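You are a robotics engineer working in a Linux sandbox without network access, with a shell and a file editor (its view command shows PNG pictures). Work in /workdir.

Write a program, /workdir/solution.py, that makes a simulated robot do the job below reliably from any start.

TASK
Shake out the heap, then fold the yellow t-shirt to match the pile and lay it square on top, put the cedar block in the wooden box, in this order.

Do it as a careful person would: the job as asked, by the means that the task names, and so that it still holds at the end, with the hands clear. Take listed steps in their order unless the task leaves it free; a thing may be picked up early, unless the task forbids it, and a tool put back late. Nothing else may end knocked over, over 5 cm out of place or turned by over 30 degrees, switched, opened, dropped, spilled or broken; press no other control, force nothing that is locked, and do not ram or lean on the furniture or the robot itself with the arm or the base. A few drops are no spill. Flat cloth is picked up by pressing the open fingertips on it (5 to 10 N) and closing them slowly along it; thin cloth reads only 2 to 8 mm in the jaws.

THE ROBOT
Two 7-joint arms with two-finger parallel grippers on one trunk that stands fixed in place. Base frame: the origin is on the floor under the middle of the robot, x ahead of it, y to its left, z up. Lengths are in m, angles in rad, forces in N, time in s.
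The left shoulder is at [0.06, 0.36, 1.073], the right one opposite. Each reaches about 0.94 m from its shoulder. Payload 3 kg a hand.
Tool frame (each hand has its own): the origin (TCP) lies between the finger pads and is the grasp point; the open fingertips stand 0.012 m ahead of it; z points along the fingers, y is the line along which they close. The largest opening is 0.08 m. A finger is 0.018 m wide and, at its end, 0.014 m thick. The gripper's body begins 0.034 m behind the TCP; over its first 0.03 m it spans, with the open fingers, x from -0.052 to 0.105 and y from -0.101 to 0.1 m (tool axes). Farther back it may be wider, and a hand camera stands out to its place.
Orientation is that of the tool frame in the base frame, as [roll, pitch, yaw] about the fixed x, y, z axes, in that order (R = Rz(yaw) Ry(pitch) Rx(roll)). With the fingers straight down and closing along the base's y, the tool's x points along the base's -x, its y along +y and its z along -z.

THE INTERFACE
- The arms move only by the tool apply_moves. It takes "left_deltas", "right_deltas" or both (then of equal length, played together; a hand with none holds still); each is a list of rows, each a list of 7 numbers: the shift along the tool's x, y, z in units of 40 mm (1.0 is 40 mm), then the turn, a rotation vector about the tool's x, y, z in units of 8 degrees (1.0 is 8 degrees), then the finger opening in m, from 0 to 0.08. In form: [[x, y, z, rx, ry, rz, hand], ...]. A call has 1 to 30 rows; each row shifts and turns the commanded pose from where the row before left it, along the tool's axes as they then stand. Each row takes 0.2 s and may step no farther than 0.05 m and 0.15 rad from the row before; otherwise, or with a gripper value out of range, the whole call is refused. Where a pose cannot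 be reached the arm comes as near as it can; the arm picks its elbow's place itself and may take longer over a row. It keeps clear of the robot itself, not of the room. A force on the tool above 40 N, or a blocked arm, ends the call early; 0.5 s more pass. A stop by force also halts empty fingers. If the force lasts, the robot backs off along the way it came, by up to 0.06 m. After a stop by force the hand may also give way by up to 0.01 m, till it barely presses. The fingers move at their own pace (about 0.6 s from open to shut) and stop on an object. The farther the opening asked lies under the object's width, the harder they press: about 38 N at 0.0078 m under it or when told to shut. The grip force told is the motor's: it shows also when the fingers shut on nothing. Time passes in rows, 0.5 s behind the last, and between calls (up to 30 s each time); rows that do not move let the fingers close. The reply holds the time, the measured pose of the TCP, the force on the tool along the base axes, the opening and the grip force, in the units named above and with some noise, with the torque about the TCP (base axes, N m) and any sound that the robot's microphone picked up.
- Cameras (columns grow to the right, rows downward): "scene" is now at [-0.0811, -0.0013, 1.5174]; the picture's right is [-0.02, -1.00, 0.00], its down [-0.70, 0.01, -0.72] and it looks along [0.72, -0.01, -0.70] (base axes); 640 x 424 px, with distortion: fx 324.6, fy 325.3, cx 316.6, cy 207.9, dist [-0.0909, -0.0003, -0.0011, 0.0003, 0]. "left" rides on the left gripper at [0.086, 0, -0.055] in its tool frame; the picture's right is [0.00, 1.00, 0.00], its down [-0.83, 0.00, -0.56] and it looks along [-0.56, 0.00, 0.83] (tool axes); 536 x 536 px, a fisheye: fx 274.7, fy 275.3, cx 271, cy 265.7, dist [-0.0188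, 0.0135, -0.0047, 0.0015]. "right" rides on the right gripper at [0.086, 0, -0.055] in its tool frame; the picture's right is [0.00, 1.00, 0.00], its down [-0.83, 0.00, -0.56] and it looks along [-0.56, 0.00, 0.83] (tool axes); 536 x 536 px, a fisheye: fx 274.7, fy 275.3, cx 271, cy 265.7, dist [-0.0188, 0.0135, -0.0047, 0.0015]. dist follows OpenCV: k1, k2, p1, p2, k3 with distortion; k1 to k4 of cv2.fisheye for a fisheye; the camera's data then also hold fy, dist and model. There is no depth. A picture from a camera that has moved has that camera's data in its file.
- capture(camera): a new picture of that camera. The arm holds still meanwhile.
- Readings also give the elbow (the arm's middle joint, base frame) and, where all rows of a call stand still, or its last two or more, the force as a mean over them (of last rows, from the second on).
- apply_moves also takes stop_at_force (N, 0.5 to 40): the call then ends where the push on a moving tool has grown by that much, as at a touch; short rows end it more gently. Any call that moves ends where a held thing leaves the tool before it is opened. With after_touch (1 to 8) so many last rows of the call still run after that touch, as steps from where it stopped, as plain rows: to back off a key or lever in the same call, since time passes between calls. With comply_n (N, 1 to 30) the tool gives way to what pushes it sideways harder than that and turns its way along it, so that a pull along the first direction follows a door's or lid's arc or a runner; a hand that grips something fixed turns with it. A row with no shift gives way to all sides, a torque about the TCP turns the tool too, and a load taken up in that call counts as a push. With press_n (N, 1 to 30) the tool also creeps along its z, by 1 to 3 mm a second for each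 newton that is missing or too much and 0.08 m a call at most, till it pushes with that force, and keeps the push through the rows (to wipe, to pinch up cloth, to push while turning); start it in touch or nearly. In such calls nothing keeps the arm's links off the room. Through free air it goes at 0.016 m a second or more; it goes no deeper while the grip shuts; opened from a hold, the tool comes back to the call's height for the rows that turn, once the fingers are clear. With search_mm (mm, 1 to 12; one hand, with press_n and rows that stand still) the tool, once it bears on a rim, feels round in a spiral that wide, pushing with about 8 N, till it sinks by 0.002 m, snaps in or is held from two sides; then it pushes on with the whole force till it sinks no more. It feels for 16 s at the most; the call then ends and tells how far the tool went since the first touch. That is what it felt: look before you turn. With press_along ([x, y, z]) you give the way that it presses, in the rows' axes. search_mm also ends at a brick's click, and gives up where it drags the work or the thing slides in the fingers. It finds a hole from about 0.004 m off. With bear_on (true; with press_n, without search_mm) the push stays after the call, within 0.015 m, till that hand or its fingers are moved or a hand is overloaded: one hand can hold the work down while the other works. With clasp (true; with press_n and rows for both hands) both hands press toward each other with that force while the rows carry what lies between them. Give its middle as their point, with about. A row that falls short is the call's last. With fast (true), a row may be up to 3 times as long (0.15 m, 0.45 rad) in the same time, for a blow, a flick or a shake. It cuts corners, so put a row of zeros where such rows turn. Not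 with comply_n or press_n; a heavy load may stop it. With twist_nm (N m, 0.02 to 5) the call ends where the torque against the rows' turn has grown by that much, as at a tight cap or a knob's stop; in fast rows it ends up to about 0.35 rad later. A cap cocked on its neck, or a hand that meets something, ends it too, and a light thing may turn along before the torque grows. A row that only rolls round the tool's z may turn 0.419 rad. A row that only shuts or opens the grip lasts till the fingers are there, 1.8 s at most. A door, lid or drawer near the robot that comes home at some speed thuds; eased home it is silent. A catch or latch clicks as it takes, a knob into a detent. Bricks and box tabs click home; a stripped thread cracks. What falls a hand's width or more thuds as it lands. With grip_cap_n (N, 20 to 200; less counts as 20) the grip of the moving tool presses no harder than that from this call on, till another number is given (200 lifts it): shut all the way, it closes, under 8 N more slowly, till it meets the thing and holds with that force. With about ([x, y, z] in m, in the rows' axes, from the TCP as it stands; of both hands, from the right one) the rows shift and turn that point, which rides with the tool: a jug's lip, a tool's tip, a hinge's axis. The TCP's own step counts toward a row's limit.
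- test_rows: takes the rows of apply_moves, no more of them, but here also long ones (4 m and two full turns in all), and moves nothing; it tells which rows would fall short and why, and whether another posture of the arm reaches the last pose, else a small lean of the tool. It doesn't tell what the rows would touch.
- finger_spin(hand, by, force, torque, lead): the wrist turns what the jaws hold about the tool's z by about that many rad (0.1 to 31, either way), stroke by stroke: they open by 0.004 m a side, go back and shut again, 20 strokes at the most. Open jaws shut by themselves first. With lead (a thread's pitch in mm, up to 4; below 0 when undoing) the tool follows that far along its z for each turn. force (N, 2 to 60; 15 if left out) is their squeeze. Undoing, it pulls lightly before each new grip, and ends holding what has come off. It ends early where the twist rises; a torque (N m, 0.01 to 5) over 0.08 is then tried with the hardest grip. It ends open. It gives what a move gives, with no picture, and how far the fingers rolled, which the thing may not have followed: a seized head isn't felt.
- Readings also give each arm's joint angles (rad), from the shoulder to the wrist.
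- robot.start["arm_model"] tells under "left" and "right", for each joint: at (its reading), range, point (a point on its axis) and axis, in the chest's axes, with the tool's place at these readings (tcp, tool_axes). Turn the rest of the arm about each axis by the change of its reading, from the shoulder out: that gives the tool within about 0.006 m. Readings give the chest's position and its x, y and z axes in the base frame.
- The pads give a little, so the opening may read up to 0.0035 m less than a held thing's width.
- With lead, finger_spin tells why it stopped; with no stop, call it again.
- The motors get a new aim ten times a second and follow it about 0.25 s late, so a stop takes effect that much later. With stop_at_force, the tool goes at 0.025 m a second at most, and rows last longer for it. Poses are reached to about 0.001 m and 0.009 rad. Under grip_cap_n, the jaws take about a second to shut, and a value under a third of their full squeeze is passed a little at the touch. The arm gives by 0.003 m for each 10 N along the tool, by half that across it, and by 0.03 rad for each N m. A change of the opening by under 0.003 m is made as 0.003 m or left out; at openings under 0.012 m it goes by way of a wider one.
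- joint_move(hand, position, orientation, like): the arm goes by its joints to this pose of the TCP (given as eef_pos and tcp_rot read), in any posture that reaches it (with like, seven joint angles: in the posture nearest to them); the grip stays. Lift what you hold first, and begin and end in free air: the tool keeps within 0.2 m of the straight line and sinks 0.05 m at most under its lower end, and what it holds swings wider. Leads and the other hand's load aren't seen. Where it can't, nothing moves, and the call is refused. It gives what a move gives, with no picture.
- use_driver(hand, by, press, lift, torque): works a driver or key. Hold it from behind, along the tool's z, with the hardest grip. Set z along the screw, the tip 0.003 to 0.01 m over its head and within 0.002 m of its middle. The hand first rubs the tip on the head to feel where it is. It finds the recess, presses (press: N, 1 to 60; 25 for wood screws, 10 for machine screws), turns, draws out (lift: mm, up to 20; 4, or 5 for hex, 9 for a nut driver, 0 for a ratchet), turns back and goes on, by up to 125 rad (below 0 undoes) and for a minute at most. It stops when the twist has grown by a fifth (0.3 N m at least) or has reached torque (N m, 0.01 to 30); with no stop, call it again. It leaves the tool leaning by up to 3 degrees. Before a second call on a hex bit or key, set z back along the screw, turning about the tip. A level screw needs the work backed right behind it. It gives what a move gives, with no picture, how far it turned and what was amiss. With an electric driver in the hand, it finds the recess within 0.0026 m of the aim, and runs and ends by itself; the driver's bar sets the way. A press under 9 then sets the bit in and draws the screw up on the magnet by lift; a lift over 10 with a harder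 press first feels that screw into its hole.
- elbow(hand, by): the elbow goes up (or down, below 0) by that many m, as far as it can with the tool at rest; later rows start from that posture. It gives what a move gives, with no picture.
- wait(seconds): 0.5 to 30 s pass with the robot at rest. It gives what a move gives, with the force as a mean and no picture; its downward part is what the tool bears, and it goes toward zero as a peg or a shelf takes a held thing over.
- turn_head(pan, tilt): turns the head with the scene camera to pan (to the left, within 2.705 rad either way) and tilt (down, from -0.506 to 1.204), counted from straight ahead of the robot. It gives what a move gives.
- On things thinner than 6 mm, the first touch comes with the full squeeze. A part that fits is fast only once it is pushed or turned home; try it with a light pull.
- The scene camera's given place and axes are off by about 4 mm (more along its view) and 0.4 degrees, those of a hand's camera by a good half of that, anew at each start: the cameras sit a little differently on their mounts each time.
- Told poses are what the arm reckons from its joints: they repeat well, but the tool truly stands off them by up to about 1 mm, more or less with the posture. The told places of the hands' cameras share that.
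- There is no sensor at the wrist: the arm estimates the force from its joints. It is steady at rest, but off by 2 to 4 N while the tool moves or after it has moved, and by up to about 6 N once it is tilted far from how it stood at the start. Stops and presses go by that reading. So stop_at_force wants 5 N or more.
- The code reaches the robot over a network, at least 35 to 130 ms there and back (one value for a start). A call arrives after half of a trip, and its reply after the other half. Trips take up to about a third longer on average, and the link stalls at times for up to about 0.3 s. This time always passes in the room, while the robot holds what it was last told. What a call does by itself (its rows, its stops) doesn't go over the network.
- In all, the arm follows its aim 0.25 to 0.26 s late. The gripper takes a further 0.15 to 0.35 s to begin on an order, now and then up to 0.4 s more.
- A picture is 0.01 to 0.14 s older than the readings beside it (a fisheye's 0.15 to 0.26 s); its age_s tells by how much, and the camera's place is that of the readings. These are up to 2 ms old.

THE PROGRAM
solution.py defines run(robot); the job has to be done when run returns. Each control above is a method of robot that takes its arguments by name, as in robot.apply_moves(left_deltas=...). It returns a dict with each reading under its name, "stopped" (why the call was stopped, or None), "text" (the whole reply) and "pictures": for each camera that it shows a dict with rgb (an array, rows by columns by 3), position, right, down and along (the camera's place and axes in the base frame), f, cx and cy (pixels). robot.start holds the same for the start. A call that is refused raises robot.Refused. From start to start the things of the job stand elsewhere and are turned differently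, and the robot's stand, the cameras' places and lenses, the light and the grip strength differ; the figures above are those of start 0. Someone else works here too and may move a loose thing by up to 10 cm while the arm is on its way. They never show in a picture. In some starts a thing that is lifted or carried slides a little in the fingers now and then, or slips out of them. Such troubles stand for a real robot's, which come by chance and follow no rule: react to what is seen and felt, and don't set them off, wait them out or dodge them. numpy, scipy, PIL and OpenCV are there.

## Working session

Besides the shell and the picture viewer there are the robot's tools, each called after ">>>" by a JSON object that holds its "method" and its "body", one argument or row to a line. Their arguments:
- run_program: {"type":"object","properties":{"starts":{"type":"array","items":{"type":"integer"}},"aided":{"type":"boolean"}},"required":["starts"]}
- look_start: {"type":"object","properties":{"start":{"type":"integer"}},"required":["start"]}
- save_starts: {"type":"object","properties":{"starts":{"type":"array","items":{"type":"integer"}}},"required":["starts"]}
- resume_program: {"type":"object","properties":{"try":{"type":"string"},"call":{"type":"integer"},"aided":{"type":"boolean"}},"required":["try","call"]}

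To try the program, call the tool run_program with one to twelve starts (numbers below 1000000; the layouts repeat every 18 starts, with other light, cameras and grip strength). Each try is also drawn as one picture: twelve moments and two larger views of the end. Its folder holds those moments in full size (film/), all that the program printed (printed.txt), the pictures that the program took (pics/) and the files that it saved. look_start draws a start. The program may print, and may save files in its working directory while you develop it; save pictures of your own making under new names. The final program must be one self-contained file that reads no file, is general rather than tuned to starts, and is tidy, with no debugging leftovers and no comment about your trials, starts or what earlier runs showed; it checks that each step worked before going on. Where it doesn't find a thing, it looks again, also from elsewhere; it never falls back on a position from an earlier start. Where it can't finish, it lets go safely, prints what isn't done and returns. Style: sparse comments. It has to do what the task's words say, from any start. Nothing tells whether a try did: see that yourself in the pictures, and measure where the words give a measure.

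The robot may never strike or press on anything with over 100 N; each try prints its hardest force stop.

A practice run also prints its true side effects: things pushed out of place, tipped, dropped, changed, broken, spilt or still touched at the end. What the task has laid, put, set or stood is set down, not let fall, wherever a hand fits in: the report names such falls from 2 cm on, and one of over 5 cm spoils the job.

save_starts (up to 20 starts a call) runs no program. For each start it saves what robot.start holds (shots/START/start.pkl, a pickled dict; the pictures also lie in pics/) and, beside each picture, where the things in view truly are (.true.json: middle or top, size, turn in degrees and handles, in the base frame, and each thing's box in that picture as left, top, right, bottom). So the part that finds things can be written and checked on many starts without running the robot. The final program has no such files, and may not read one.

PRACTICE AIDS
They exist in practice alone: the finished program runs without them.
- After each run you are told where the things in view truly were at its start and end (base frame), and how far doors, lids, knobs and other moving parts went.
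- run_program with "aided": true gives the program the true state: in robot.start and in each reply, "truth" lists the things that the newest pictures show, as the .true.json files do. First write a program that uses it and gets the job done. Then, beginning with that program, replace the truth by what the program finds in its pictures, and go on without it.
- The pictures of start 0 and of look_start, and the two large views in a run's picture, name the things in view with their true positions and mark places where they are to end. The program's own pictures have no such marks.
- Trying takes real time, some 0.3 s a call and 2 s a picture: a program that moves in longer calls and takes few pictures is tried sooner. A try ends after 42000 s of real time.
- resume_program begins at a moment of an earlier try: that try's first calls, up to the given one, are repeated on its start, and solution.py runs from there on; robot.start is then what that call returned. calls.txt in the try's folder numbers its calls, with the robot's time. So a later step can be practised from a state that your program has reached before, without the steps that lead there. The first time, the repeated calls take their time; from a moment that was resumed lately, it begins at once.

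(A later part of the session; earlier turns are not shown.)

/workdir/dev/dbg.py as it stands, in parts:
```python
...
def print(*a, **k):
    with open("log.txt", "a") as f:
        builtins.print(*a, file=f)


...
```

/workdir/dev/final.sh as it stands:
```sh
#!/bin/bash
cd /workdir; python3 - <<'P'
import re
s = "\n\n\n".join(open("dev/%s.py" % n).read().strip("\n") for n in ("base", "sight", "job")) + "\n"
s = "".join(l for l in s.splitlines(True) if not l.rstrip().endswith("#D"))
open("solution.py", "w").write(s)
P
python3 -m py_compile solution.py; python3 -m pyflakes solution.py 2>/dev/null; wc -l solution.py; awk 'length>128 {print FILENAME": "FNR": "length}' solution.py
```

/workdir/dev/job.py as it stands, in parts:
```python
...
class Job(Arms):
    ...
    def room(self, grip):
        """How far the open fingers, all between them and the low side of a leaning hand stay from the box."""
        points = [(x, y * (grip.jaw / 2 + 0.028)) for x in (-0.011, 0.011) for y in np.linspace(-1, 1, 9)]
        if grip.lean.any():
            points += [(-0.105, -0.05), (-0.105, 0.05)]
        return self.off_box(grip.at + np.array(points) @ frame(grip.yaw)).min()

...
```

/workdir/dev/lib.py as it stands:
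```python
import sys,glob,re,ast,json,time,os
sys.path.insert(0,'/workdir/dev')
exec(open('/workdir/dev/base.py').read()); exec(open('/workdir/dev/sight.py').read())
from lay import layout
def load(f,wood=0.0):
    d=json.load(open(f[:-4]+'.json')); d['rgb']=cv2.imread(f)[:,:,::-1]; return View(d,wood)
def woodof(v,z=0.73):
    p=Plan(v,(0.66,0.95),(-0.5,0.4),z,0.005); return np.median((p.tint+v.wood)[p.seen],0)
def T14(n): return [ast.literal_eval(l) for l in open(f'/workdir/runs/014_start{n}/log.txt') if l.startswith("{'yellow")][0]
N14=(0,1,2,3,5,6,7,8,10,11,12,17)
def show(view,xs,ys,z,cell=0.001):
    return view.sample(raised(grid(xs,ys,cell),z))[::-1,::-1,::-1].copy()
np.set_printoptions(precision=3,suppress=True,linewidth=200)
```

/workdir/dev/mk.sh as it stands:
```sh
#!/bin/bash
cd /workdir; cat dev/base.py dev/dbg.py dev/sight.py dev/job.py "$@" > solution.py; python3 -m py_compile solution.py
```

>>> {"method": "run_program", "body": {
  "starts": [5,4,6,11],
  "aided": true
}}

```text
start 5: the program ran to its end; ended at 66 s after 48 calls; force stops 0; side effects: none; picture: runs/030_start5/film.png
truly, at the start (base frame, m): yellow t-shirt middle [0.731, 0.233, 0.762], its own corners (two of the hem, then the upper outer ends) [[0.735, 0.154, 0.731], [0.726, 0.226, 0.731], [0.829, 0.282, 0.731], [0.654, 0.178, 0.731]], the middle of its top edge [0.753, 0.317, 0.735], 21% lying open; cedar block middle [0.676, -0.468, 0.74], turned -72.0 degrees; wooden box top [0.775, -0.259, 0.735], turned -90.0 degrees; folded green t-shirt middle [0.768, -0.225, 0.766], turned -89.0 degrees; wooden box middle [0.775, -0.259, 0.75], turned -90.0 degrees; folded blue t-shirt middle [0.779, -0.233, 0.745], turned -92.0 degrees
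truly, at the end (base frame, m): yellow t-shirt middle [0.731, 0.233, 0.762], its own corners (two of the hem, then the upper outer ends) [[0.735, 0.154, 0.731], [0.726, 0.226, 0.731], [0.829, 0.282, 0.731], [0.654, 0.178, 0.731]], the middle of its top edge [0.753, 0.317, 0.735], 21% lying open; cedar block middle [0.751, -0.37, 0.745], turned 0.0 degrees; wooden box top [0.775, -0.259, 0.735], turned -90.0 degrees; folded green t-shirt middle [0.768, -0.225, 0.766], turned -89.0 degrees; pink basket middle [0.796, 0.532, 0.772], turned -1.0 degrees; wooden box middle [0.775, -0.259, 0.75], turned -90.0 degrees; folded blue t-shirt middle [0.779, -0.233, 0.745], turned -92.0 degrees

start 4: the program ran to its end; ended at 57 s after 47 calls; force stops 0; side effects: none; picture: runs/030_start4/film.png
truly, at the start (base frame, m): yellow t-shirt middle [0.681, 0.183, 0.762], its own corners (two of the hem, then the upper outer ends) [[0.685, 0.104, 0.731], [0.676, 0.176, 0.731], [0.779, 0.232, 0.731], [0.604, 0.128, 0.731]], the middle of its top edge [0.703, 0.267, 0.735], 21% lying open; cedar block middle [0.608, -0.529, 0.74], turned -85.0 degrees; wooden box top [0.728, -0.31, 0.735], turned -93.0 degrees; folded green t-shirt middle [0.723, -0.276, 0.766], turned -92.0 degrees; wooden box middle [0.728, -0.31, 0.75], turned -93.0 degrees; folded blue t-shirt middle [0.733, -0.287, 0.745], turned -95.0 degrees
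truly, at the end (base frame, m): yellow t-shirt middle [0.681, 0.183, 0.762], its own corners (two of the hem, then the upper outer ends) [[0.685, 0.104, 0.731], [0.676, 0.176, 0.731], [0.779, 0.232, 0.731], [0.604, 0.128, 0.731]], the middle of its top edge [0.703, 0.267, 0.735], 21% lying open; cedar block middle [0.701, -0.418, 0.751], turned -17.0 degrees; wooden box top [0.728, -0.31, 0.735], turned -93.0 degrees; pink basket middle [0.719, 0.481, 0.772], turned -2.0 degrees; folded green t-shirt middle [0.723, -0.276, 0.766], turned -92.0 degrees; wooden box middle [0.728, -0.31, 0.75], turned -93.0 degrees; folded blue t-shirt middle [0.733, -0.287, 0.745], turned -95.0 degrees

start 6: the program ran to its end; ended at 31 s after 23 calls; force stops 0; side effects: cedar block was let fall 4 cm into its place; picture: runs/030_start6/film.png
truly, at the start (base frame, m): yellow t-shirt middle [0.681, 0.133, 0.762], its own corners (two of the hem, then the upper outer ends) [[0.685, 0.054, 0.731], [0.676, 0.126, 0.731], [0.779, 0.182, 0.731], [0.604, 0.078, 0.731]], the middle of its top edge [0.703, 0.217, 0.735], 21% lying open; cedar block middle [0.611, -0.578, 0.74], turned -91.0 degrees; wooden box top [0.708, -0.361, 0.735], turned -94.0 degrees; folded green t-shirt middle [0.704, -0.328, 0.766], turned -92.0 degrees
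truly, at the end (base frame, m): yellow t-shirt middle [0.681, 0.133, 0.762], its own corners (two of the hem, then the upper outer ends) [[0.685, 0.054, 0.731], [0.676, 0.126, 0.731], [0.779, 0.182, 0.731], [0.604, 0.078, 0.731]], the middle of its top edge [0.703, 0.217, 0.735], 21% lying open; cedar block middle [0.671, -0.474, 0.751], turned -12.0 degrees; wooden box top [0.708, -0.361, 0.735], turned -94.0 degrees; folded green t-shirt middle [0.704, -0.328, 0.766], turned -92.0 degrees; wooden box middle [0.708, -0.361, 0.75], turned -94.0 degrees; pink basket middle [0.743, 0.43, 0.772], turned 0.0 degrees; folded blue t-shirt middle [0.714, -0.339, 0.745], turned -95.0 degrees

start 11: the program ran to its end; ended at 65 s after 48 calls; force stops 0; side effects: none; picture: runs/030_start11/film.png
truly, at the start (base frame, m): yellow t-shirt middle [0.681, 0.133, 0.762], its own corners (two of the hem, then the upper outer ends) [[0.685, 0.054, 0.731], [0.676, 0.126, 0.731], [0.779, 0.182, 0.731], [0.604, 0.078, 0.731]], the middle of its top edge [0.703, 0.217, 0.735], 21% lying open; cedar block middle [0.599, -0.555, 0.74], turned -88.0 degrees; wooden box top [0.728, -0.362, 0.735], turned -89.0 degrees; folded green t-shirt middle [0.721, -0.329, 0.766], turned -88.0 degrees; folded blue t-shirt middle [0.732, -0.336, 0.745], turned -91.0 degrees; wooden box middle [0.728, -0.362, 0.75], turned -89.0 degrees
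truly, at the end (base frame, m): yellow t-shirt middle [0.681, 0.133, 0.762], its own corners (two of the hem, then the upper outer ends) [[0.685, 0.054, 0.731], [0.676, 0.126, 0.731], [0.779, 0.182, 0.731], [0.604, 0.078, 0.731]], the middle of its top edge [0.703, 0.217, 0.735], 21% lying open; cedar block middle [0.706, -0.476, 0.745], turned 0.0 degrees; wooden box top [0.728, -0.362, 0.735], turned -89.0 degrees; folded green t-shirt middle [0.721, -0.329, 0.766], turned -88.0 degrees; wooden box middle [0.728, -0.362, 0.75], turned -89.0 degrees; pink basket middle [0.756, 0.427, 0.772], turned -6.0 degrees; folded blue t-shirt middle [0.732, -0.336, 0.745], turned -91.0 degrees
```

```bash
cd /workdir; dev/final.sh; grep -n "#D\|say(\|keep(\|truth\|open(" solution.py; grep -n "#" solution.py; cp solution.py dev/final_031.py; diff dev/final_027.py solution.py
```

```text
1008 solution.py
solution.py: 976: 129
234:# Colours, by their tint relative to that of the table top.
450:    # Moving and looking
536:    # The table
577:    # From the heap to a hold by both sleeves
721:    # Folding
903:    # The block
696,697c696,697
<         retries, aimed, turns = 3, False, chain((185.0, -45.0), repeat(95.0))
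<         for _ in range(10):
---
>         retries, aimed, turns = 5, False, chain((185.0, -45.0), repeat(95.0))
>         for _ in range(12):
718c718
<                 (holder, yaw), retries = self.change_hands(holder), 3
---
>                 (holder, yaw), retries = self.change_hands(holder), 5
890c890
<         for divide in (-0.08, *[self.lane] * 4):
---
>         for divide in (-0.08, *[self.lane] * 3):
917c917
<                 yaw = block.angle - 90.0 * (block.size[0] > block.size[1]) * (1 if block.angle > 20 else -1)
---
>                 yaw = block.angle + 90.0 * (block.size[0] > block.size[1])
923a924,927
>     def off_box(self, points):
>         """How far points lie outside the middle line of the box's wall."""
>         return (abs(self.box.local(points)) - self.box.size / 2).max(-1)
> 
925c929,936
<         return (abs(self.box.local(block.middle)) < self.box.size / 2 - 0.008).all()
---
>         return self.off_box(block.middle) < -0.008
> 
>     def room(self, grip):
>         """How far the open fingers, all between them and the low side of a leaning hand stay from the box."""
>         points = [(x, y * (grip.jaw / 2 + 0.028)) for x in (-0.011, 0.011) for y in np.linspace(-1, 1, 9)]
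>         if grip.lean.any():
>             points += [(-0.105, -0.05), (-0.105, 0.05)]
>         return self.off_box(grip.at + np.array(points) @ frame(grip.yaw)).min()
927c938
<     def grip_block(self, point, yaw, lean, width):
---
>     def grip_block(self, grip, width, level):
929c940
<         self.move({"right": Pose(raised(point, self.table + 0.075), yaw, lean, 0.08)}, step=0.07, fast=True)
---
>         self.move({"right": grip._replace(at=raised(grip.at, level + 0.075))}, step=0.07, fast=True)
931,932c942,943
<             self.move({"right": Pose(raised(point + aside * toward(yaw + 90), self.table + 0.042))}, step=0.02)
<             if not self.touch("right", self.table + 0.019, 0.003) or self.pos("right")[2] < self.table + 0.024:
---
>             self.move({"right": Pose(raised(grip.at + aside * toward(grip.yaw + 90), level + 0.05))}, step=0.02)
>             if not self.touch("right", level + 0.019, 0.003) or self.pos("right")[2] < level + 0.024:
936c947
<                 self.release("right", jaw=0.08)
---
>                 self.release("right", jaw=grip.jaw)
938a950
>         self.move({"right": Pose(self.pos("right") + 0.04 * UP)})
957,965c969,978
<         One that lies too near the box for that is first set farther off."""
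<         box = self.box
<         fingers = block.middle + np.array([(x, y) for x in (-0.012, 0.012) for y in (-0.068, 0.068)]) @ frame(yaw)
<         if (abs(box.local(fingers)) < box.size / 2 + 0.006).all(1).any():
<             across = min((yaw - 90, yaw + 90), key=lambda option: toward(option) @ (block.middle - box.middle))
<             self.grip_block(block.middle, across, UPRIGHT, block.size.min() - 0.003)
<             self.set_block_down(box.point(-0.05, -box.size[1] / 2 - 0.095), 90.0, UPRIGHT, 0.016)
<         else:
<             self.grip_block(block.middle, yaw, 10 * toward(yaw), block.size.max())
---
>         One that lies too near the box for that is first set farther off. One up on the rim looks longer than it is."""
>         box, (width, length) = self.box, np.sort(block.size)
>         across = min((yaw - 90, yaw + 90), key=lambda option: toward(option) @ (block.middle - box.middle))
>         by_ends = [Pose(block.middle - shift * toward(yaw), yaw + turn, 10 * toward(yaw + turn), 0.08)
>                    for shift in (0.0, 0.008) for turn in (0.0, -8.0, 8.0, -15.0, 15.0)]
>         by_sides = [Pose(block.middle - shift * toward(across), across, UPRIGHT, width + 0.02) for shift in (0.0, 0.012, 0.024)]
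>         on_rim = self.off_box(block.middle) < 0.008
>         grip = by_ends[0] if on_rim else max([by_ends[0], *by_sides, *by_ends], key=lambda option: min(self.room(option), 0.007))
>         if grip.lean.any():
>             self.grip_block(grip, length * (1 - 0.2 * on_rim), self.table + 0.036 * on_rim)
966a980,983
>         else:
>             self.grip_block(grip, width - 0.003, self.table)
>             gap = 0.095 + np.linalg.norm(grip.at - block.middle)
>             self.set_block_down(box.point(-0.05, -box.size[1] / 2 - gap), 90.0, UPRIGHT, 0.016)
969c986
<         for _ in range(7):
---
>         for _ in range(9):
```

```bash
cd /workdir; python3 - <<'P'
s=open('dev/job.py').read()
old='''        grip = by_ends[0] if on_rim else max([by_ends[0], *by_sides, *by_ends], key=lambda option: min(self.room(option), 0.007))
'''
new='''        options = [by_ends[0]] if on_rim else [by_ends[0], *by_sides, *by_ends]
        grip = max(options, key=lambda option: min(self.room(option), 0.007))
'''
if old in s:
    s=s.replace(old,new)
    open('dev/job.py','w').write(s)
else: print("already")
P
dev/final.sh; cp solution.py dev/final_031.py; sed -n 965,1009p solution.py
```

```text
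1009 solution.py

    def move_block(self, block, yaw):
        """Takes the block to the strip beside the pile, held by its ends, so that the hand stays off the shirts.

        One that lies too near the box for that is first set farther off. One up on the rim looks longer than it is."""
        box, (width, length) = self.box, np.sort(block.size)
        across = min((yaw - 90, yaw + 90), key=lambda option: toward(option) @ (block.middle - box.middle))
        by_ends = [Pose(block.middle - shift * toward(yaw), yaw + turn, 10 * toward(yaw + turn), 0.08)
                   for shift in (0.0, 0.008) for turn in (0.0, -8.0, 8.0, -15.0, 15.0)]
        by_sides = [Pose(block.middle - shift * toward(across), across, UPRIGHT, width + 0.02) for shift in (0.0, 0.012, 0.024)]
        on_rim = self.off_box(block.middle) < 0.008
        options = [by_ends[0]] if on_rim else [by_ends[0], *by_sides, *by_ends]
        grip = max(options, key=lambda option: min(self.room(option), 0.007))
        if grip.lean.any():
            self.grip_block(grip, length * (1 - 0.2 * on_rim), self.table + 0.036 * on_rim)
            self.set_block_down(box.point(-0.02, -box.size[1] / 2 + 0.028), box.angle + 90, 10 * box.axes[1], 0.05)
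        else:
            self.grip_block(grip, width - 0.003, self.table)
            gap = 0.095 + np.linalg.norm(grip.at - block.middle)
            self.set_block_down(box.point(-0.05, -box.size[1] / 2 - gap), 90.0, UPRIGHT, 0.016)

    def stow_block(self):
        for _ in range(9):
            block, yaw = self.find_block()
            if self.in_box(block):
                return
            try:
                self.move_block(block, yaw)
            except (Failed, self.robot.Refused) as error:
                print("Moving the block:", error)
            self.let_block_go()
        raise Failed("the cedar block is not in the box")


def run(robot):
    job = Job(robot)
    steps = {"finding the things": job.survey, "folding the yellow t-shirt onto the pile": job.fold_shirt,
             "putting the cedar block in the box": job.stow_block}
    for done, step in enumerate(steps.values()):
        try:
            step()
        except (Failed, robot.Refused) as error:
            print("Stopped: %s. Not done: %s." % (error, "; ".join(list(steps)[done:])))
            break
    job.go({h: Pose(raised(job.pos(h)[:2], max(job.pos(h)[2], 1.05)), jaw=0.08) for h in HANDS})
```

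>>> {"method": "run_program", "body": {
  "starts": [78,79,80,81,82,83,84,85,86,87,88,89]
}}

```text
start 78: the program ran to its end; ended at 152 s after 78 calls; force stops 0; side effects: none; picture: runs/031_start78/film.png
truly, at the start (base frame, m): yellow t-shirt middle [0.681, 0.133, 0.762], its own corners (two of the hem, then the upper outer ends) [[0.685, 0.054, 0.731], [0.676, 0.126, 0.731], [0.779, 0.182, 0.731], [0.604, 0.078, 0.731]], the middle of its top edge [0.703, 0.217, 0.735], 21% lying open; cedar block middle [0.611, -0.578, 0.74], turned -91.0 degrees; wooden box top [0.708, -0.361, 0.735], turned -94.0 degrees
truly, at the end (base frame, m): yellow t-shirt middle [0.704, -0.333, 0.782], its own corners (two of the hem, then the upper outer ends) [[0.782, -0.276, 0.782], [0.792, -0.436, 0.75], [0.739, -0.38, 0.778], [0.711, -0.345, 0.778]], the middle of its top edge [0.822, -0.321, 0.777], 34% lying open; cedar block middle [0.678, -0.47, 0.745], turned -4.0 degrees; wooden box top [0.708, -0.361, 0.735], turned -94.0 degrees; folded green t-shirt middle [0.704, -0.328, 0.766], turned -92.0 degrees; wooden box middle [0.708, -0.361, 0.75], turned -94.0 degrees; pink basket middle [0.743, 0.43, 0.772], turned 0.0 degrees; folded blue t-shirt middle [0.714, -0.339, 0.745], turned -95.0 degrees

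start 79: the program ran to its end; ended at 174 s after 94 calls; force stops 0; side effects: none; picture: runs/031_start79/film.png
truly, at the start (base frame, m): yellow t-shirt middle [0.681, 0.183, 0.762], its own corners (two of the hem, then the upper outer ends) [[0.685, 0.104, 0.731], [0.676, 0.176, 0.731], [0.779, 0.232, 0.731], [0.604, 0.128, 0.731]], the middle of its top edge [0.703, 0.267, 0.735], 21% lying open; cedar block middle [0.623, -0.519, 0.74], turned -79.0 degrees; wooden box top [0.741, -0.306, 0.735], turned -85.0 degrees
truly, at the end (base frame, m): yellow t-shirt middle [0.73, -0.281, 0.782], its own corners (two of the hem, then the upper outer ends) [[0.792, -0.199, 0.787], [0.833, -0.365, 0.753], [0.768, -0.316, 0.778], [0.736, -0.284, 0.777]], the middle of its top edge [0.843, -0.251, 0.777], 33% lying open; cedar block middle [0.729, -0.415, 0.745], turned 5.0 degrees; wooden box top [0.741, -0.306, 0.735], turned -85.0 degrees; pink basket middle [0.728, 0.477, 0.772], turned 7.0 degrees; folded green t-shirt middle [0.732, -0.273, 0.766], turned -84.0 degrees; wooden box middle [0.741, -0.306, 0.75], turned -85.0 degrees; folded blue t-shirt middle [0.745, -0.276, 0.745], turned -86.0 degrees
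Moving the block: the block was missed

start 80: the program ran to its end; ended at 150 s after 78 calls; force stops 0; side effects: none; picture: runs/031_start80/film.png
truly, at the start (base frame, m): yellow t-shirt middle [0.699, 0.177, 0.762], its own corners (two of the hem, then the upper outer ends) [[0.695, 0.256, 0.731], [0.704, 0.184, 0.731], [0.601, 0.128, 0.731], [0.776, 0.232, 0.731]], the middle of its top edge [0.677, 0.093, 0.735], 20% lying open; cedar block middle [0.596, -0.544, 0.74], turned -96.0 degrees; wooden box top [0.722, -0.309, 0.735], turned -87.0 degrees; folded green t-shirt middle [0.713, -0.276, 0.766], turned -86.0 degrees; folded blue t-shirt middle [0.727, -0.281, 0.745], turned -88.0 degrees; wooden box middle [0.722, -0.309, 0.75], turned -87.0 degrees
truly, at the end (base frame, m): yellow t-shirt middle [0.71, -0.273, 0.788], its own corners (two of the hem, then the upper outer ends) [[0.79, -0.237, 0.784], [0.793, -0.298, 0.785], [0.746, -0.223, 0.778], [0.723, -0.306, 0.784]], the middle of its top edge [0.814, -0.266, 0.778], 28% lying open; cedar block middle [0.707, -0.419, 0.745], turned 3.0 degrees; wooden box top [0.722, -0.309, 0.735], turned -87.0 degrees; folded green t-shirt middle [0.713, -0.276, 0.766], turned -86.0 degrees; wooden box middle [0.722, -0.309, 0.75], turned -87.0 degrees; folded blue t-shirt middle [0.727, -0.281, 0.745], turned -88.0 degrees; pink basket middle [0.761, 0.472, 0.772], turned 13.0 degrees

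start 81: the program ran to its end; ended at 153 s after 78 calls; force stops 0; side effects: none; picture: runs/031_start81/film.png
truly, at the start (base frame, m): yellow t-shirt middle [0.699, 0.177, 0.762], its own corners (two of the hem, then the upper outer ends) [[0.695, 0.256, 0.731], [0.704, 0.184, 0.731], [0.601, 0.128, 0.731], [0.776, 0.232, 0.731]], the middle of its top edge [0.677, 0.093, 0.735], 20% lying open; cedar block middle [0.591, -0.546, 0.74], turned -73.0 degrees; folded green t-shirt middle [0.763, -0.278, 0.766], turned -91.0 degrees; folded blue t-shirt middle [0.773, -0.288, 0.745], turned -94.0 degrees; wooden box middle [0.768, -0.312, 0.75], turned -92.0 degrees
truly, at the end (base frame, m): yellow t-shirt middle [0.76, -0.277, 0.787], its own corners (two of the hem, then the upper outer ends) [[0.854, -0.214, 0.785], [0.849, -0.322, 0.778], [0.787, -0.243, 0.778], [0.774, -0.279, 0.781]], the middle of its top edge [0.874, -0.286, 0.778], 30% lying open; cedar block middle [0.743, -0.419, 0.745], turned -2.0 degrees; wooden box top [0.768, -0.312, 0.735], turned -92.0 degrees; folded green t-shirt middle [0.763, -0.278, 0.766], turned -91.0 degrees; pink basket middle [0.754, 0.484, 0.772], turned -9.0 degrees; wooden box middle [0.768, -0.312, 0.75], turned -92.0 degrees; folded blue t-shirt middle [0.773, -0.288, 0.745], turned -94.0 degrees

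start 82: the program ran to its end; ended at 153 s after 78 calls; force stops 0; side effects: none; picture: runs/031_start82/film.png
truly, at the start (base frame, m): yellow t-shirt middle [0.699, 0.077, 0.762], its own corners (two of the hem, then the upper outer ends) [[0.695, 0.156, 0.731], [0.704, 0.084, 0.731], [0.601, 0.028, 0.731], [0.776, 0.132, 0.731]], the middle of its top edge [0.677, -0.007, 0.735], 20% lying open; cedar block middle [0.591, -0.577, 0.74], turned -109.0 degrees
truly, at the end (base frame, m): yellow t-shirt middle [0.79, -0.37, 0.787], its own corners (two of the hem, then the upper outer ends) [[0.864, -0.334, 0.791], [0.877, -0.401, 0.778], [0.831, -0.325, 0.778], [0.79, -0.405, 0.785]], the middle of its top edge [0.906, -0.384, 0.778], 29% lying open; cedar block middle [0.768, -0.514, 0.745], turned -7.0 degrees; wooden box top [0.798, -0.409, 0.735], turned -97.0 degrees; folded green t-shirt middle [0.796, -0.375, 0.766], turned -96.0 degrees; pink basket middle [0.778, 0.375, 0.772], turned -8.0 degrees; wooden box middle [0.798, -0.409, 0.75], turned -97.0 degrees; folded blue t-shirt middle [0.805, -0.389, 0.745], turned -98.0 degrees

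start 83: the program ran to its end; ended at 162 s after 90 calls; force stops 0; side effects: none; picture: runs/031_start83/film.png
truly, at the start (base frame, m): yellow t-shirt middle [0.681, 0.133, 0.762], its own corners (two of the hem, then the upper outer ends) [[0.685, 0.054, 0.731], [0.676, 0.126, 0.731], [0.779, 0.182, 0.731], [0.604, 0.078, 0.731]], the middle of its top edge [0.703, 0.217, 0.735], 21% lying open; cedar block middle [0.599, -0.555, 0.74], turned -88.0 degrees; wooden box top [0.728, -0.362, 0.735], turned -89.0 degrees; folded green t-shirt middle [0.721, -0.329, 0.766], turned -88.0 degrees; folded blue t-shirt middle [0.732, -0.336, 0.745], turned -91.0 degrees; wooden box middle [0.728, -0.362, 0.75], turned -89.0 degrees
truly, at the end (base frame, m): yellow t-shirt middle [0.716, -0.328, 0.787], its own corners (two of the hem, then the upper outer ends) [[0.793, -0.302, 0.778], [0.807, -0.368, 0.779], [0.745, -0.292, 0.778], [0.733, -0.37, 0.782]], the middle of its top edge [0.833, -0.327, 0.778], 31% lying open; cedar block middle [0.706, -0.47, 0.745], turned 1.0 degrees; wooden box top [0.728, -0.362, 0.735], turned -89.0 degrees; folded green t-shirt middle [0.721, -0.329, 0.766], turned -88.0 degrees; wooden box middle [0.728, -0.362, 0.75], turned -89.0 degrees; folded blue t-shirt middle [0.732, -0.336, 0.745], turned -91.0 degrees; pink basket middle [0.756, 0.427, 0.772], turned -6.0 degrees

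start 84: the program ran to its end; ended at 178 s after 104 calls; force stops 0; side effects: none; picture: runs/031_start84/film.png
truly, at the start (base frame, m): yellow t-shirt middle [0.749, 0.277, 0.762], its own corners (two of the hem, then the upper outer ends) [[0.745, 0.356, 0.731], [0.754, 0.284, 0.731], [0.651, 0.228, 0.731], [0.826, 0.332, 0.731]], the middle of its top edge [0.727, 0.193, 0.735], 20% lying open; cedar block middle [0.637, -0.421, 0.74], turned -99.0 degrees; wooden box top [0.782, -0.205, 0.735], turned -88.0 degrees; folded green t-shirt middle [0.774, -0.172, 0.766], turned -87.0 degrees; wooden box middle [0.782, -0.205, 0.75], turned -88.0 degrees; folded blue t-shirt middle [0.787, -0.178, 0.745], turned -89.0 degrees
truly, at the end (base frame, m): yellow t-shirt middle [0.767, -0.175, 0.787], its own corners (two of the hem, then the upper outer ends) [[0.847, -0.123, 0.786], [0.85, -0.211, 0.781], [0.771, -0.143, 0.778], [0.783, -0.203, 0.782]], the middle of its top edge [0.88, -0.18, 0.778], 29% lying open; cedar block middle [0.765, -0.317, 0.745], turned 2.0 degrees; wooden box top [0.782, -0.205, 0.735], turned -88.0 degrees; folded green t-shirt middle [0.774, -0.172, 0.766], turned -87.0 degrees; wooden box middle [0.782, -0.205, 0.75], turned -88.0 degrees; folded blue t-shirt middle [0.787, -0.178, 0.745], turned -89.0 degrees; pink basket middle [0.829, 0.586, 0.772], turned -8.0 degrees

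start 85: the program ran to its end; ended at 146 s after 78 calls; force stops 0; side effects: none; picture: runs/031_start85/film.png
truly, at the start (base frame, m): yellow t-shirt middle [0.699, 0.177, 0.762], its own corners (two of the hem, then the upper outer ends) [[0.695, 0.256, 0.731], [0.704, 0.184, 0.731], [0.601, 0.128, 0.731], [0.776, 0.232, 0.731]], the middle of its top edge [0.677, 0.093, 0.735], 20% lying open; cedar block middle [0.626, -0.543, 0.74], turned -63.0 degrees; wooden box top [0.746, -0.308, 0.735], turned -86.0 degrees; folded green t-shirt middle [0.737, -0.275, 0.766], turned -85.0 degrees; folded blue t-shirt middle [0.751, -0.279, 0.745], turned -88.0 degrees; wooden box middle [0.746, -0.308, 0.75], turned -86.0 degrees
truly, at the end (base frame, m): yellow t-shirt middle [0.724, -0.275, 0.788], its own corners (two of the hem, then the upper outer ends) [[0.814, -0.239, 0.778], [0.821, -0.298, 0.779], [0.755, -0.228, 0.778], [0.728, -0.298, 0.781]], the middle of its top edge [0.837, -0.265, 0.778], 30% lying open; cedar block middle [0.724, -0.412, 0.745], turned 3.0 degrees; wooden box top [0.746, -0.308, 0.735], turned -86.0 degrees; pink basket middle [0.733, 0.466, 0.772], turned 3.0 degrees; folded green t-shirt middle [0.737, -0.275, 0.766], turned -85.0 degrees; wooden box middle [0.746, -0.308, 0.75], turned -86.0 degrees; folded blue t-shirt middle [0.751, -0.279, 0.745], turned -88.0 degrees

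start 86: the program ran to its end; ended at 150 s after 78 calls; force stops 0; side effects: none; picture: runs/031_start86/film.png
truly, at the start (base frame, m): yellow t-shirt middle [0.681, 0.183, 0.762], its own corners (two of the hem, then the upper outer ends) [[0.685, 0.104, 0.731], [0.676, 0.176, 0.731], [0.779, 0.232, 0.731], [0.604, 0.128, 0.731]], the middle of its top edge [0.703, 0.267, 0.735], 21% lying open; cedar block middle [0.609, -0.546, 0.74], turned -78.0 degrees; wooden box top [0.752, -0.31, 0.735], turned -92.0 degrees; folded green t-shirt middle [0.746, -0.276, 0.766], turned -91.0 degrees; wooden box middle [0.752, -0.31, 0.75], turned -92.0 degrees; folded blue t-shirt middle [0.757, -0.286, 0.745], turned -93.0 degrees
truly, at the end (base frame, m): yellow t-shirt middle [0.736, -0.271, 0.786], its own corners (two of the hem, then the upper outer ends) [[0.811, -0.226, 0.788], [0.827, -0.316, 0.781], [0.766, -0.236, 0.778], [0.749, -0.296, 0.782]], the middle of its top edge [0.851, -0.271, 0.778], 31% lying open; cedar block middle [0.722, -0.41, 0.745], turned -1.0 degrees; wooden box top [0.752, -0.31, 0.735], turned -92.0 degrees; folded green t-shirt middle [0.746, -0.276, 0.766], turned -91.0 degrees; pink basket middle [0.757, 0.468, 0.772], turned -2.0 degrees; wooden box middle [0.752, -0.31, 0.75], turned -92.0 degrees; folded blue t-shirt middle [0.757, -0.286, 0.745], turned -93.0 degrees

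start 87: the program ran to its end; ended at 162 s after 78 calls; force stops 0; side effects: none; picture: runs/031_start87/film.png
truly, at the start (base frame, m): yellow t-shirt middle [0.699, 0.177, 0.762], its own corners (two of the hem, then the upper outer ends) [[0.695, 0.256, 0.731], [0.704, 0.184, 0.731], [0.601, 0.128, 0.731], [0.776, 0.232, 0.731]], the middle of its top edge [0.677, 0.093, 0.735], 20% lying open; cedar block middle [0.589, -0.534, 0.74], turned -104.0 degrees; wooden box top [0.732, -0.312, 0.735], turned -90.0 degrees; folded green t-shirt middle [0.725, -0.279, 0.766], turned -89.0 degrees; wooden box middle [0.732, -0.312, 0.75], turned -90.0 degrees; folded blue t-shirt middle [0.736, -0.287, 0.745], turned -92.0 degrees
truly, at the end (base frame, m): yellow t-shirt middle [0.718, -0.271, 0.789], its own corners (two of the hem, then the upper outer ends) [[0.768, -0.223, 0.789], [0.813, -0.317, 0.781], [0.757, -0.234, 0.778], [0.714, -0.264, 0.783]], the middle of its top edge [0.833, -0.262, 0.778], 29% lying open; cedar block middle [0.707, -0.417, 0.745], turned 1.0 degrees; wooden box top [0.732, -0.312, 0.735], turned -90.0 degrees; folded green t-shirt middle [0.725, -0.279, 0.766], turned -89.0 degrees; wooden box middle [0.732, -0.312, 0.75], turned -90.0 degrees; folded blue t-shirt middle [0.736, -0.286, 0.745], turned -92.0 degrees; pink basket middle [0.767, 0.492, 0.772], turned -5.0 degrees

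start 88: the program ran to its end; ended at 172 s after 91 calls; force stops 0; side effects: none; picture: runs/031_start88/film.png
truly, at the start (base frame, m): yellow t-shirt middle [0.699, 0.227, 0.762], its own corners (two of the hem, then the upper outer ends) [[0.695, 0.306, 0.731], [0.704, 0.234, 0.731], [0.601, 0.178, 0.731], [0.776, 0.282, 0.731]], the middle of its top edge [0.677, 0.143, 0.735], 20% lying open; cedar block middle [0.629, -0.475, 0.74], turned -77.0 degrees; wooden box top [0.74, -0.26, 0.735], turned -88.0 degrees; folded green t-shirt middle [0.732, -0.227, 0.766], turned -86.0 degrees; folded blue t-shirt middle [0.745, -0.233, 0.745], turned -89.0 degrees; wooden box middle [0.74, -0.26, 0.75], turned -88.0 degrees
truly, at the end (base frame, m): yellow t-shirt middle [0.733, -0.221, 0.786], its own corners (two of the hem, then the upper outer ends) [[0.812, -0.187, 0.783], [0.834, -0.26, 0.779], [0.764, -0.182, 0.778], [0.74, -0.24, 0.781]], the middle of its top edge [0.848, -0.218, 0.775], 31% lying open; cedar block middle [0.728, -0.371, 0.745], turned 4.0 degrees; wooden box top [0.74, -0.26, 0.735], turned -88.0 degrees; folded green t-shirt middle [0.732, -0.227, 0.766], turned -86.0 degrees; pink basket middle [0.756, 0.515, 0.772], turned 3.0 degrees; wooden box middle [0.74, -0.26, 0.75], turned -88.0 degrees; folded blue t-shirt middle [0.745, -0.233, 0.745], turned -89.0 degrees

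start 89: the program ran to its end; ended at 161 s after 90 calls; force stops 0; side effects: none; picture: runs/031_start89/film.png
truly, at the start (base frame, m): yellow t-shirt middle [0.681, 0.183, 0.762], its own corners (two of the hem, then the upper outer ends) [[0.685, 0.104, 0.731], [0.676, 0.176, 0.731], [0.779, 0.232, 0.731], [0.604, 0.128, 0.731]], the middle of its top edge [0.703, 0.267, 0.735], 21% lying open; cedar block middle [0.626, -0.54, 0.74], turned -64.0 degrees; wooden box top [0.71, -0.308, 0.735], turned -86.0 degrees; folded green t-shirt middle [0.701, -0.276, 0.766], turned -85.0 degrees; folded blue t-shirt middle [0.715, -0.28, 0.745], turned -88.0 degrees; wooden box middle [0.71, -0.308, 0.75], turned -86.0 degrees
truly, at the end (base frame, m): yellow t-shirt middle [0.691, -0.276, 0.787], its own corners (two of the hem, then the upper outer ends) [[0.77, -0.237, 0.778], [0.791, -0.308, 0.779], [0.714, -0.236, 0.778], [0.701, -0.289, 0.782]], the middle of its top edge [0.806, -0.27, 0.778], 31% lying open; cedar block middle [0.696, -0.414, 0.745], turned 4.0 degrees; wooden box top [0.71, -0.308, 0.735], turned -86.0 degrees; folded green t-shirt middle [0.701, -0.276, 0.766], turned -85.0 degrees; pink basket middle [0.736, 0.485, 0.772], turned -2.0 degrees; wooden box middle [0.71, -0.308, 0.75], turned -86.0 degrees; folded blue t-shirt middle [0.715, -0.28, 0.745], turned -88.0 degrees
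Moving the block: the block was missed
```

```bash
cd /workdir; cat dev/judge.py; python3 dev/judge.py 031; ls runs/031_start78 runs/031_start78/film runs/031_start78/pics
```

```text
# usage: judge.py RUN ; top views + measures of the last picture over the pile
exec(open('/workdir/dev/lib.py').read())
ims=[]
for d in sorted(glob.glob(f'/workdir/runs/{sys.argv[1]}_start*'), key=lambda d:int(d.split('start')[-1])):
    fs=[f for f in sorted(glob.glob(d+'/pics/*_right.png')) if not f.endswith('000_right.png')]
    wood=woodof(load(fs[0])); vs=[load(f,wood) for f in fs]
    piles=[(i,find_patch(v,green,(0.5,1.1),(-0.7,0.1),0.771,(0.02,0.1))) for i,v in enumerate(vs)]
    piles=[(i,p) for i,p in piles if p]
    if not piles: print(d,'no pile'); continue
    k,pile=piles[-1]
    over=[i for i,v in enumerate(vs) if i>k and np.linalg.norm(v.pos[:2]-pile.middle-vec(-0.106,0))<0.04]
    if not over: print(d,'no view over the pile'); continue
    v=vs[over[-1]]; p=find_patch(v,shirt,*around(pile.middle,0.35),0.789,(0.01,0.2))
    low,high=np.percentile(pile.local(p.points),[0.1,99.9],axis=0); l0,h0=np.percentile(pile.local(pile.points),[0.1,99.9],axis=0)
    print(d.split('/')[-1],'views',len(over),'edges near,right,far,left',np.r_[l0-low,high-h0],'size',high-low,'pile',h0-l0,'turn %.1f loose %.3f'%(p.angle-pile.angle,loose_end(p)))
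    g=grid((-.16,.16-1e-6),(-.16,.16-1e-6),0.0009)
    im=v.sample(raised(pile.middle+g@pile.axes,0.792))[::-1,::-1,::-1].copy()
    c=im.shape[0]/2; a,b=0.229/2/0.0009,0.189/2/0.0009
    cv2.rectangle(im,(int(c-b),int(c-a)),(int(c+b),int(c+a)),(255,0,0),1); cv2.line(im,(int(c),0),(int(c),25),(255,0,0),1)
    cv2.putText(im,d.split('start')[-1],(3,16),0,0.6,(0,0,0),2); ims.append(im)
while len(ims)%4: ims.append(0*ims[0])
cv2.imwrite('/workdir/pics/a.png',np.vstack([np.hstack(ims[i:i+4]) for i in range(0,len(ims),4)]))
031_start78 views 2 edges near,right,far,left [-0.004  0.019  0.014  0.014] size [0.225 0.216] pile [0.214 0.183] turn 0.0 loose 0.006
031_start79 views 2 edges near,right,far,left [-0.003  0.021  0.01   0.009] size [0.223 0.211] pile [0.215 0.181] turn -1.5 loose 0.006
031_start80 views 2 edges near,right,far,left [-0.006  0.002  0.004  0.007] size [0.213 0.19 ] pile [0.215 0.182] turn 0.5 loose 0.006
031_start81 views 2 edges near,right,far,left [-0.002  0.008  0.008  0.008] size [0.22  0.198] pile [0.214 0.182] turn -1.5 loose 0.004
031_start82 views 2 edges near,right,far,left [ 0.    -0.001  0.005  0.009] size [0.224 0.196] pile [0.219 0.188] turn -0.5 loose 0.006
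031_start83 views 2 edges near,right,far,left [-0.002  0.011  0.009  0.005] size [0.223 0.199] pile [0.216 0.183] turn -3.0 loose 0.002
031_start84 views 4 edges near,right,far,left [0.011 0.01  0.002 0.015] size [0.228 0.207] pile [0.215 0.182] turn -4.5 loose 0.006
031_start85 views 2 edges near,right,far,left [0.005 0.006 0.005 0.007] size [0.221 0.192] pile [0.212 0.179] turn 1.5 loose 0.004
031_start86 views 2 edges near,right,far,left [0.002 0.006 0.009 0.01 ] size [0.225 0.198] pile [0.214 0.182] turn 1.0 loose 0.002
031_start87 views 2 edges near,right,far,left [-0.003  0.001  0.01   0.014] size [0.222 0.199] pile [0.215 0.183] turn 3.5 loose 0.008
031_start88 views 2 edges near,right,far,left [0.001 0.007 0.007 0.014] size [0.225 0.204] pile [0.217 0.183] turn 0.5 loose 0.003
031_start89 views 2 edges near,right,far,left [0.004 0.011 0.003 0.009] size [0.221 0.201] pile [0.215 0.181] turn 0.0 loose 0.004
runs/031_start78:
calls.txt
film
film.png
pics
printed.txt
solution.py

runs/031_start78/film:
00_0s.png
01_9s.png
02_28s.png
03_36s.png
04_46s.png
05_66s.png
06_76s.png
07_95s.png
08_107s.png
09_120s.png
10_144s.png
11_152s.png

runs/031_start78/pics:
000_left.json
000_left.png
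000_right.json
000_right.png
000_scene.json
000_scene.png
003_scene.json
003_scene.png
004_left.json
004_left.png
005_right.json
005_right.png
008_left.json
008_left.png
018_scene.json
018_scene.png
019_right.json
019_right.png
025_scene.json
025_scene.png
030_left.json
030_left.png
036_scene.json
036_scene.png
045_left.json
045_left.png
057_left.json
057_left.png
058_right.json
058_right.png
071_right.json
071_right.png
081_right.json
081_right.png
083_right.json
083_right.png
085_right.json
085_right.png
097_right.json
097_right.png
```

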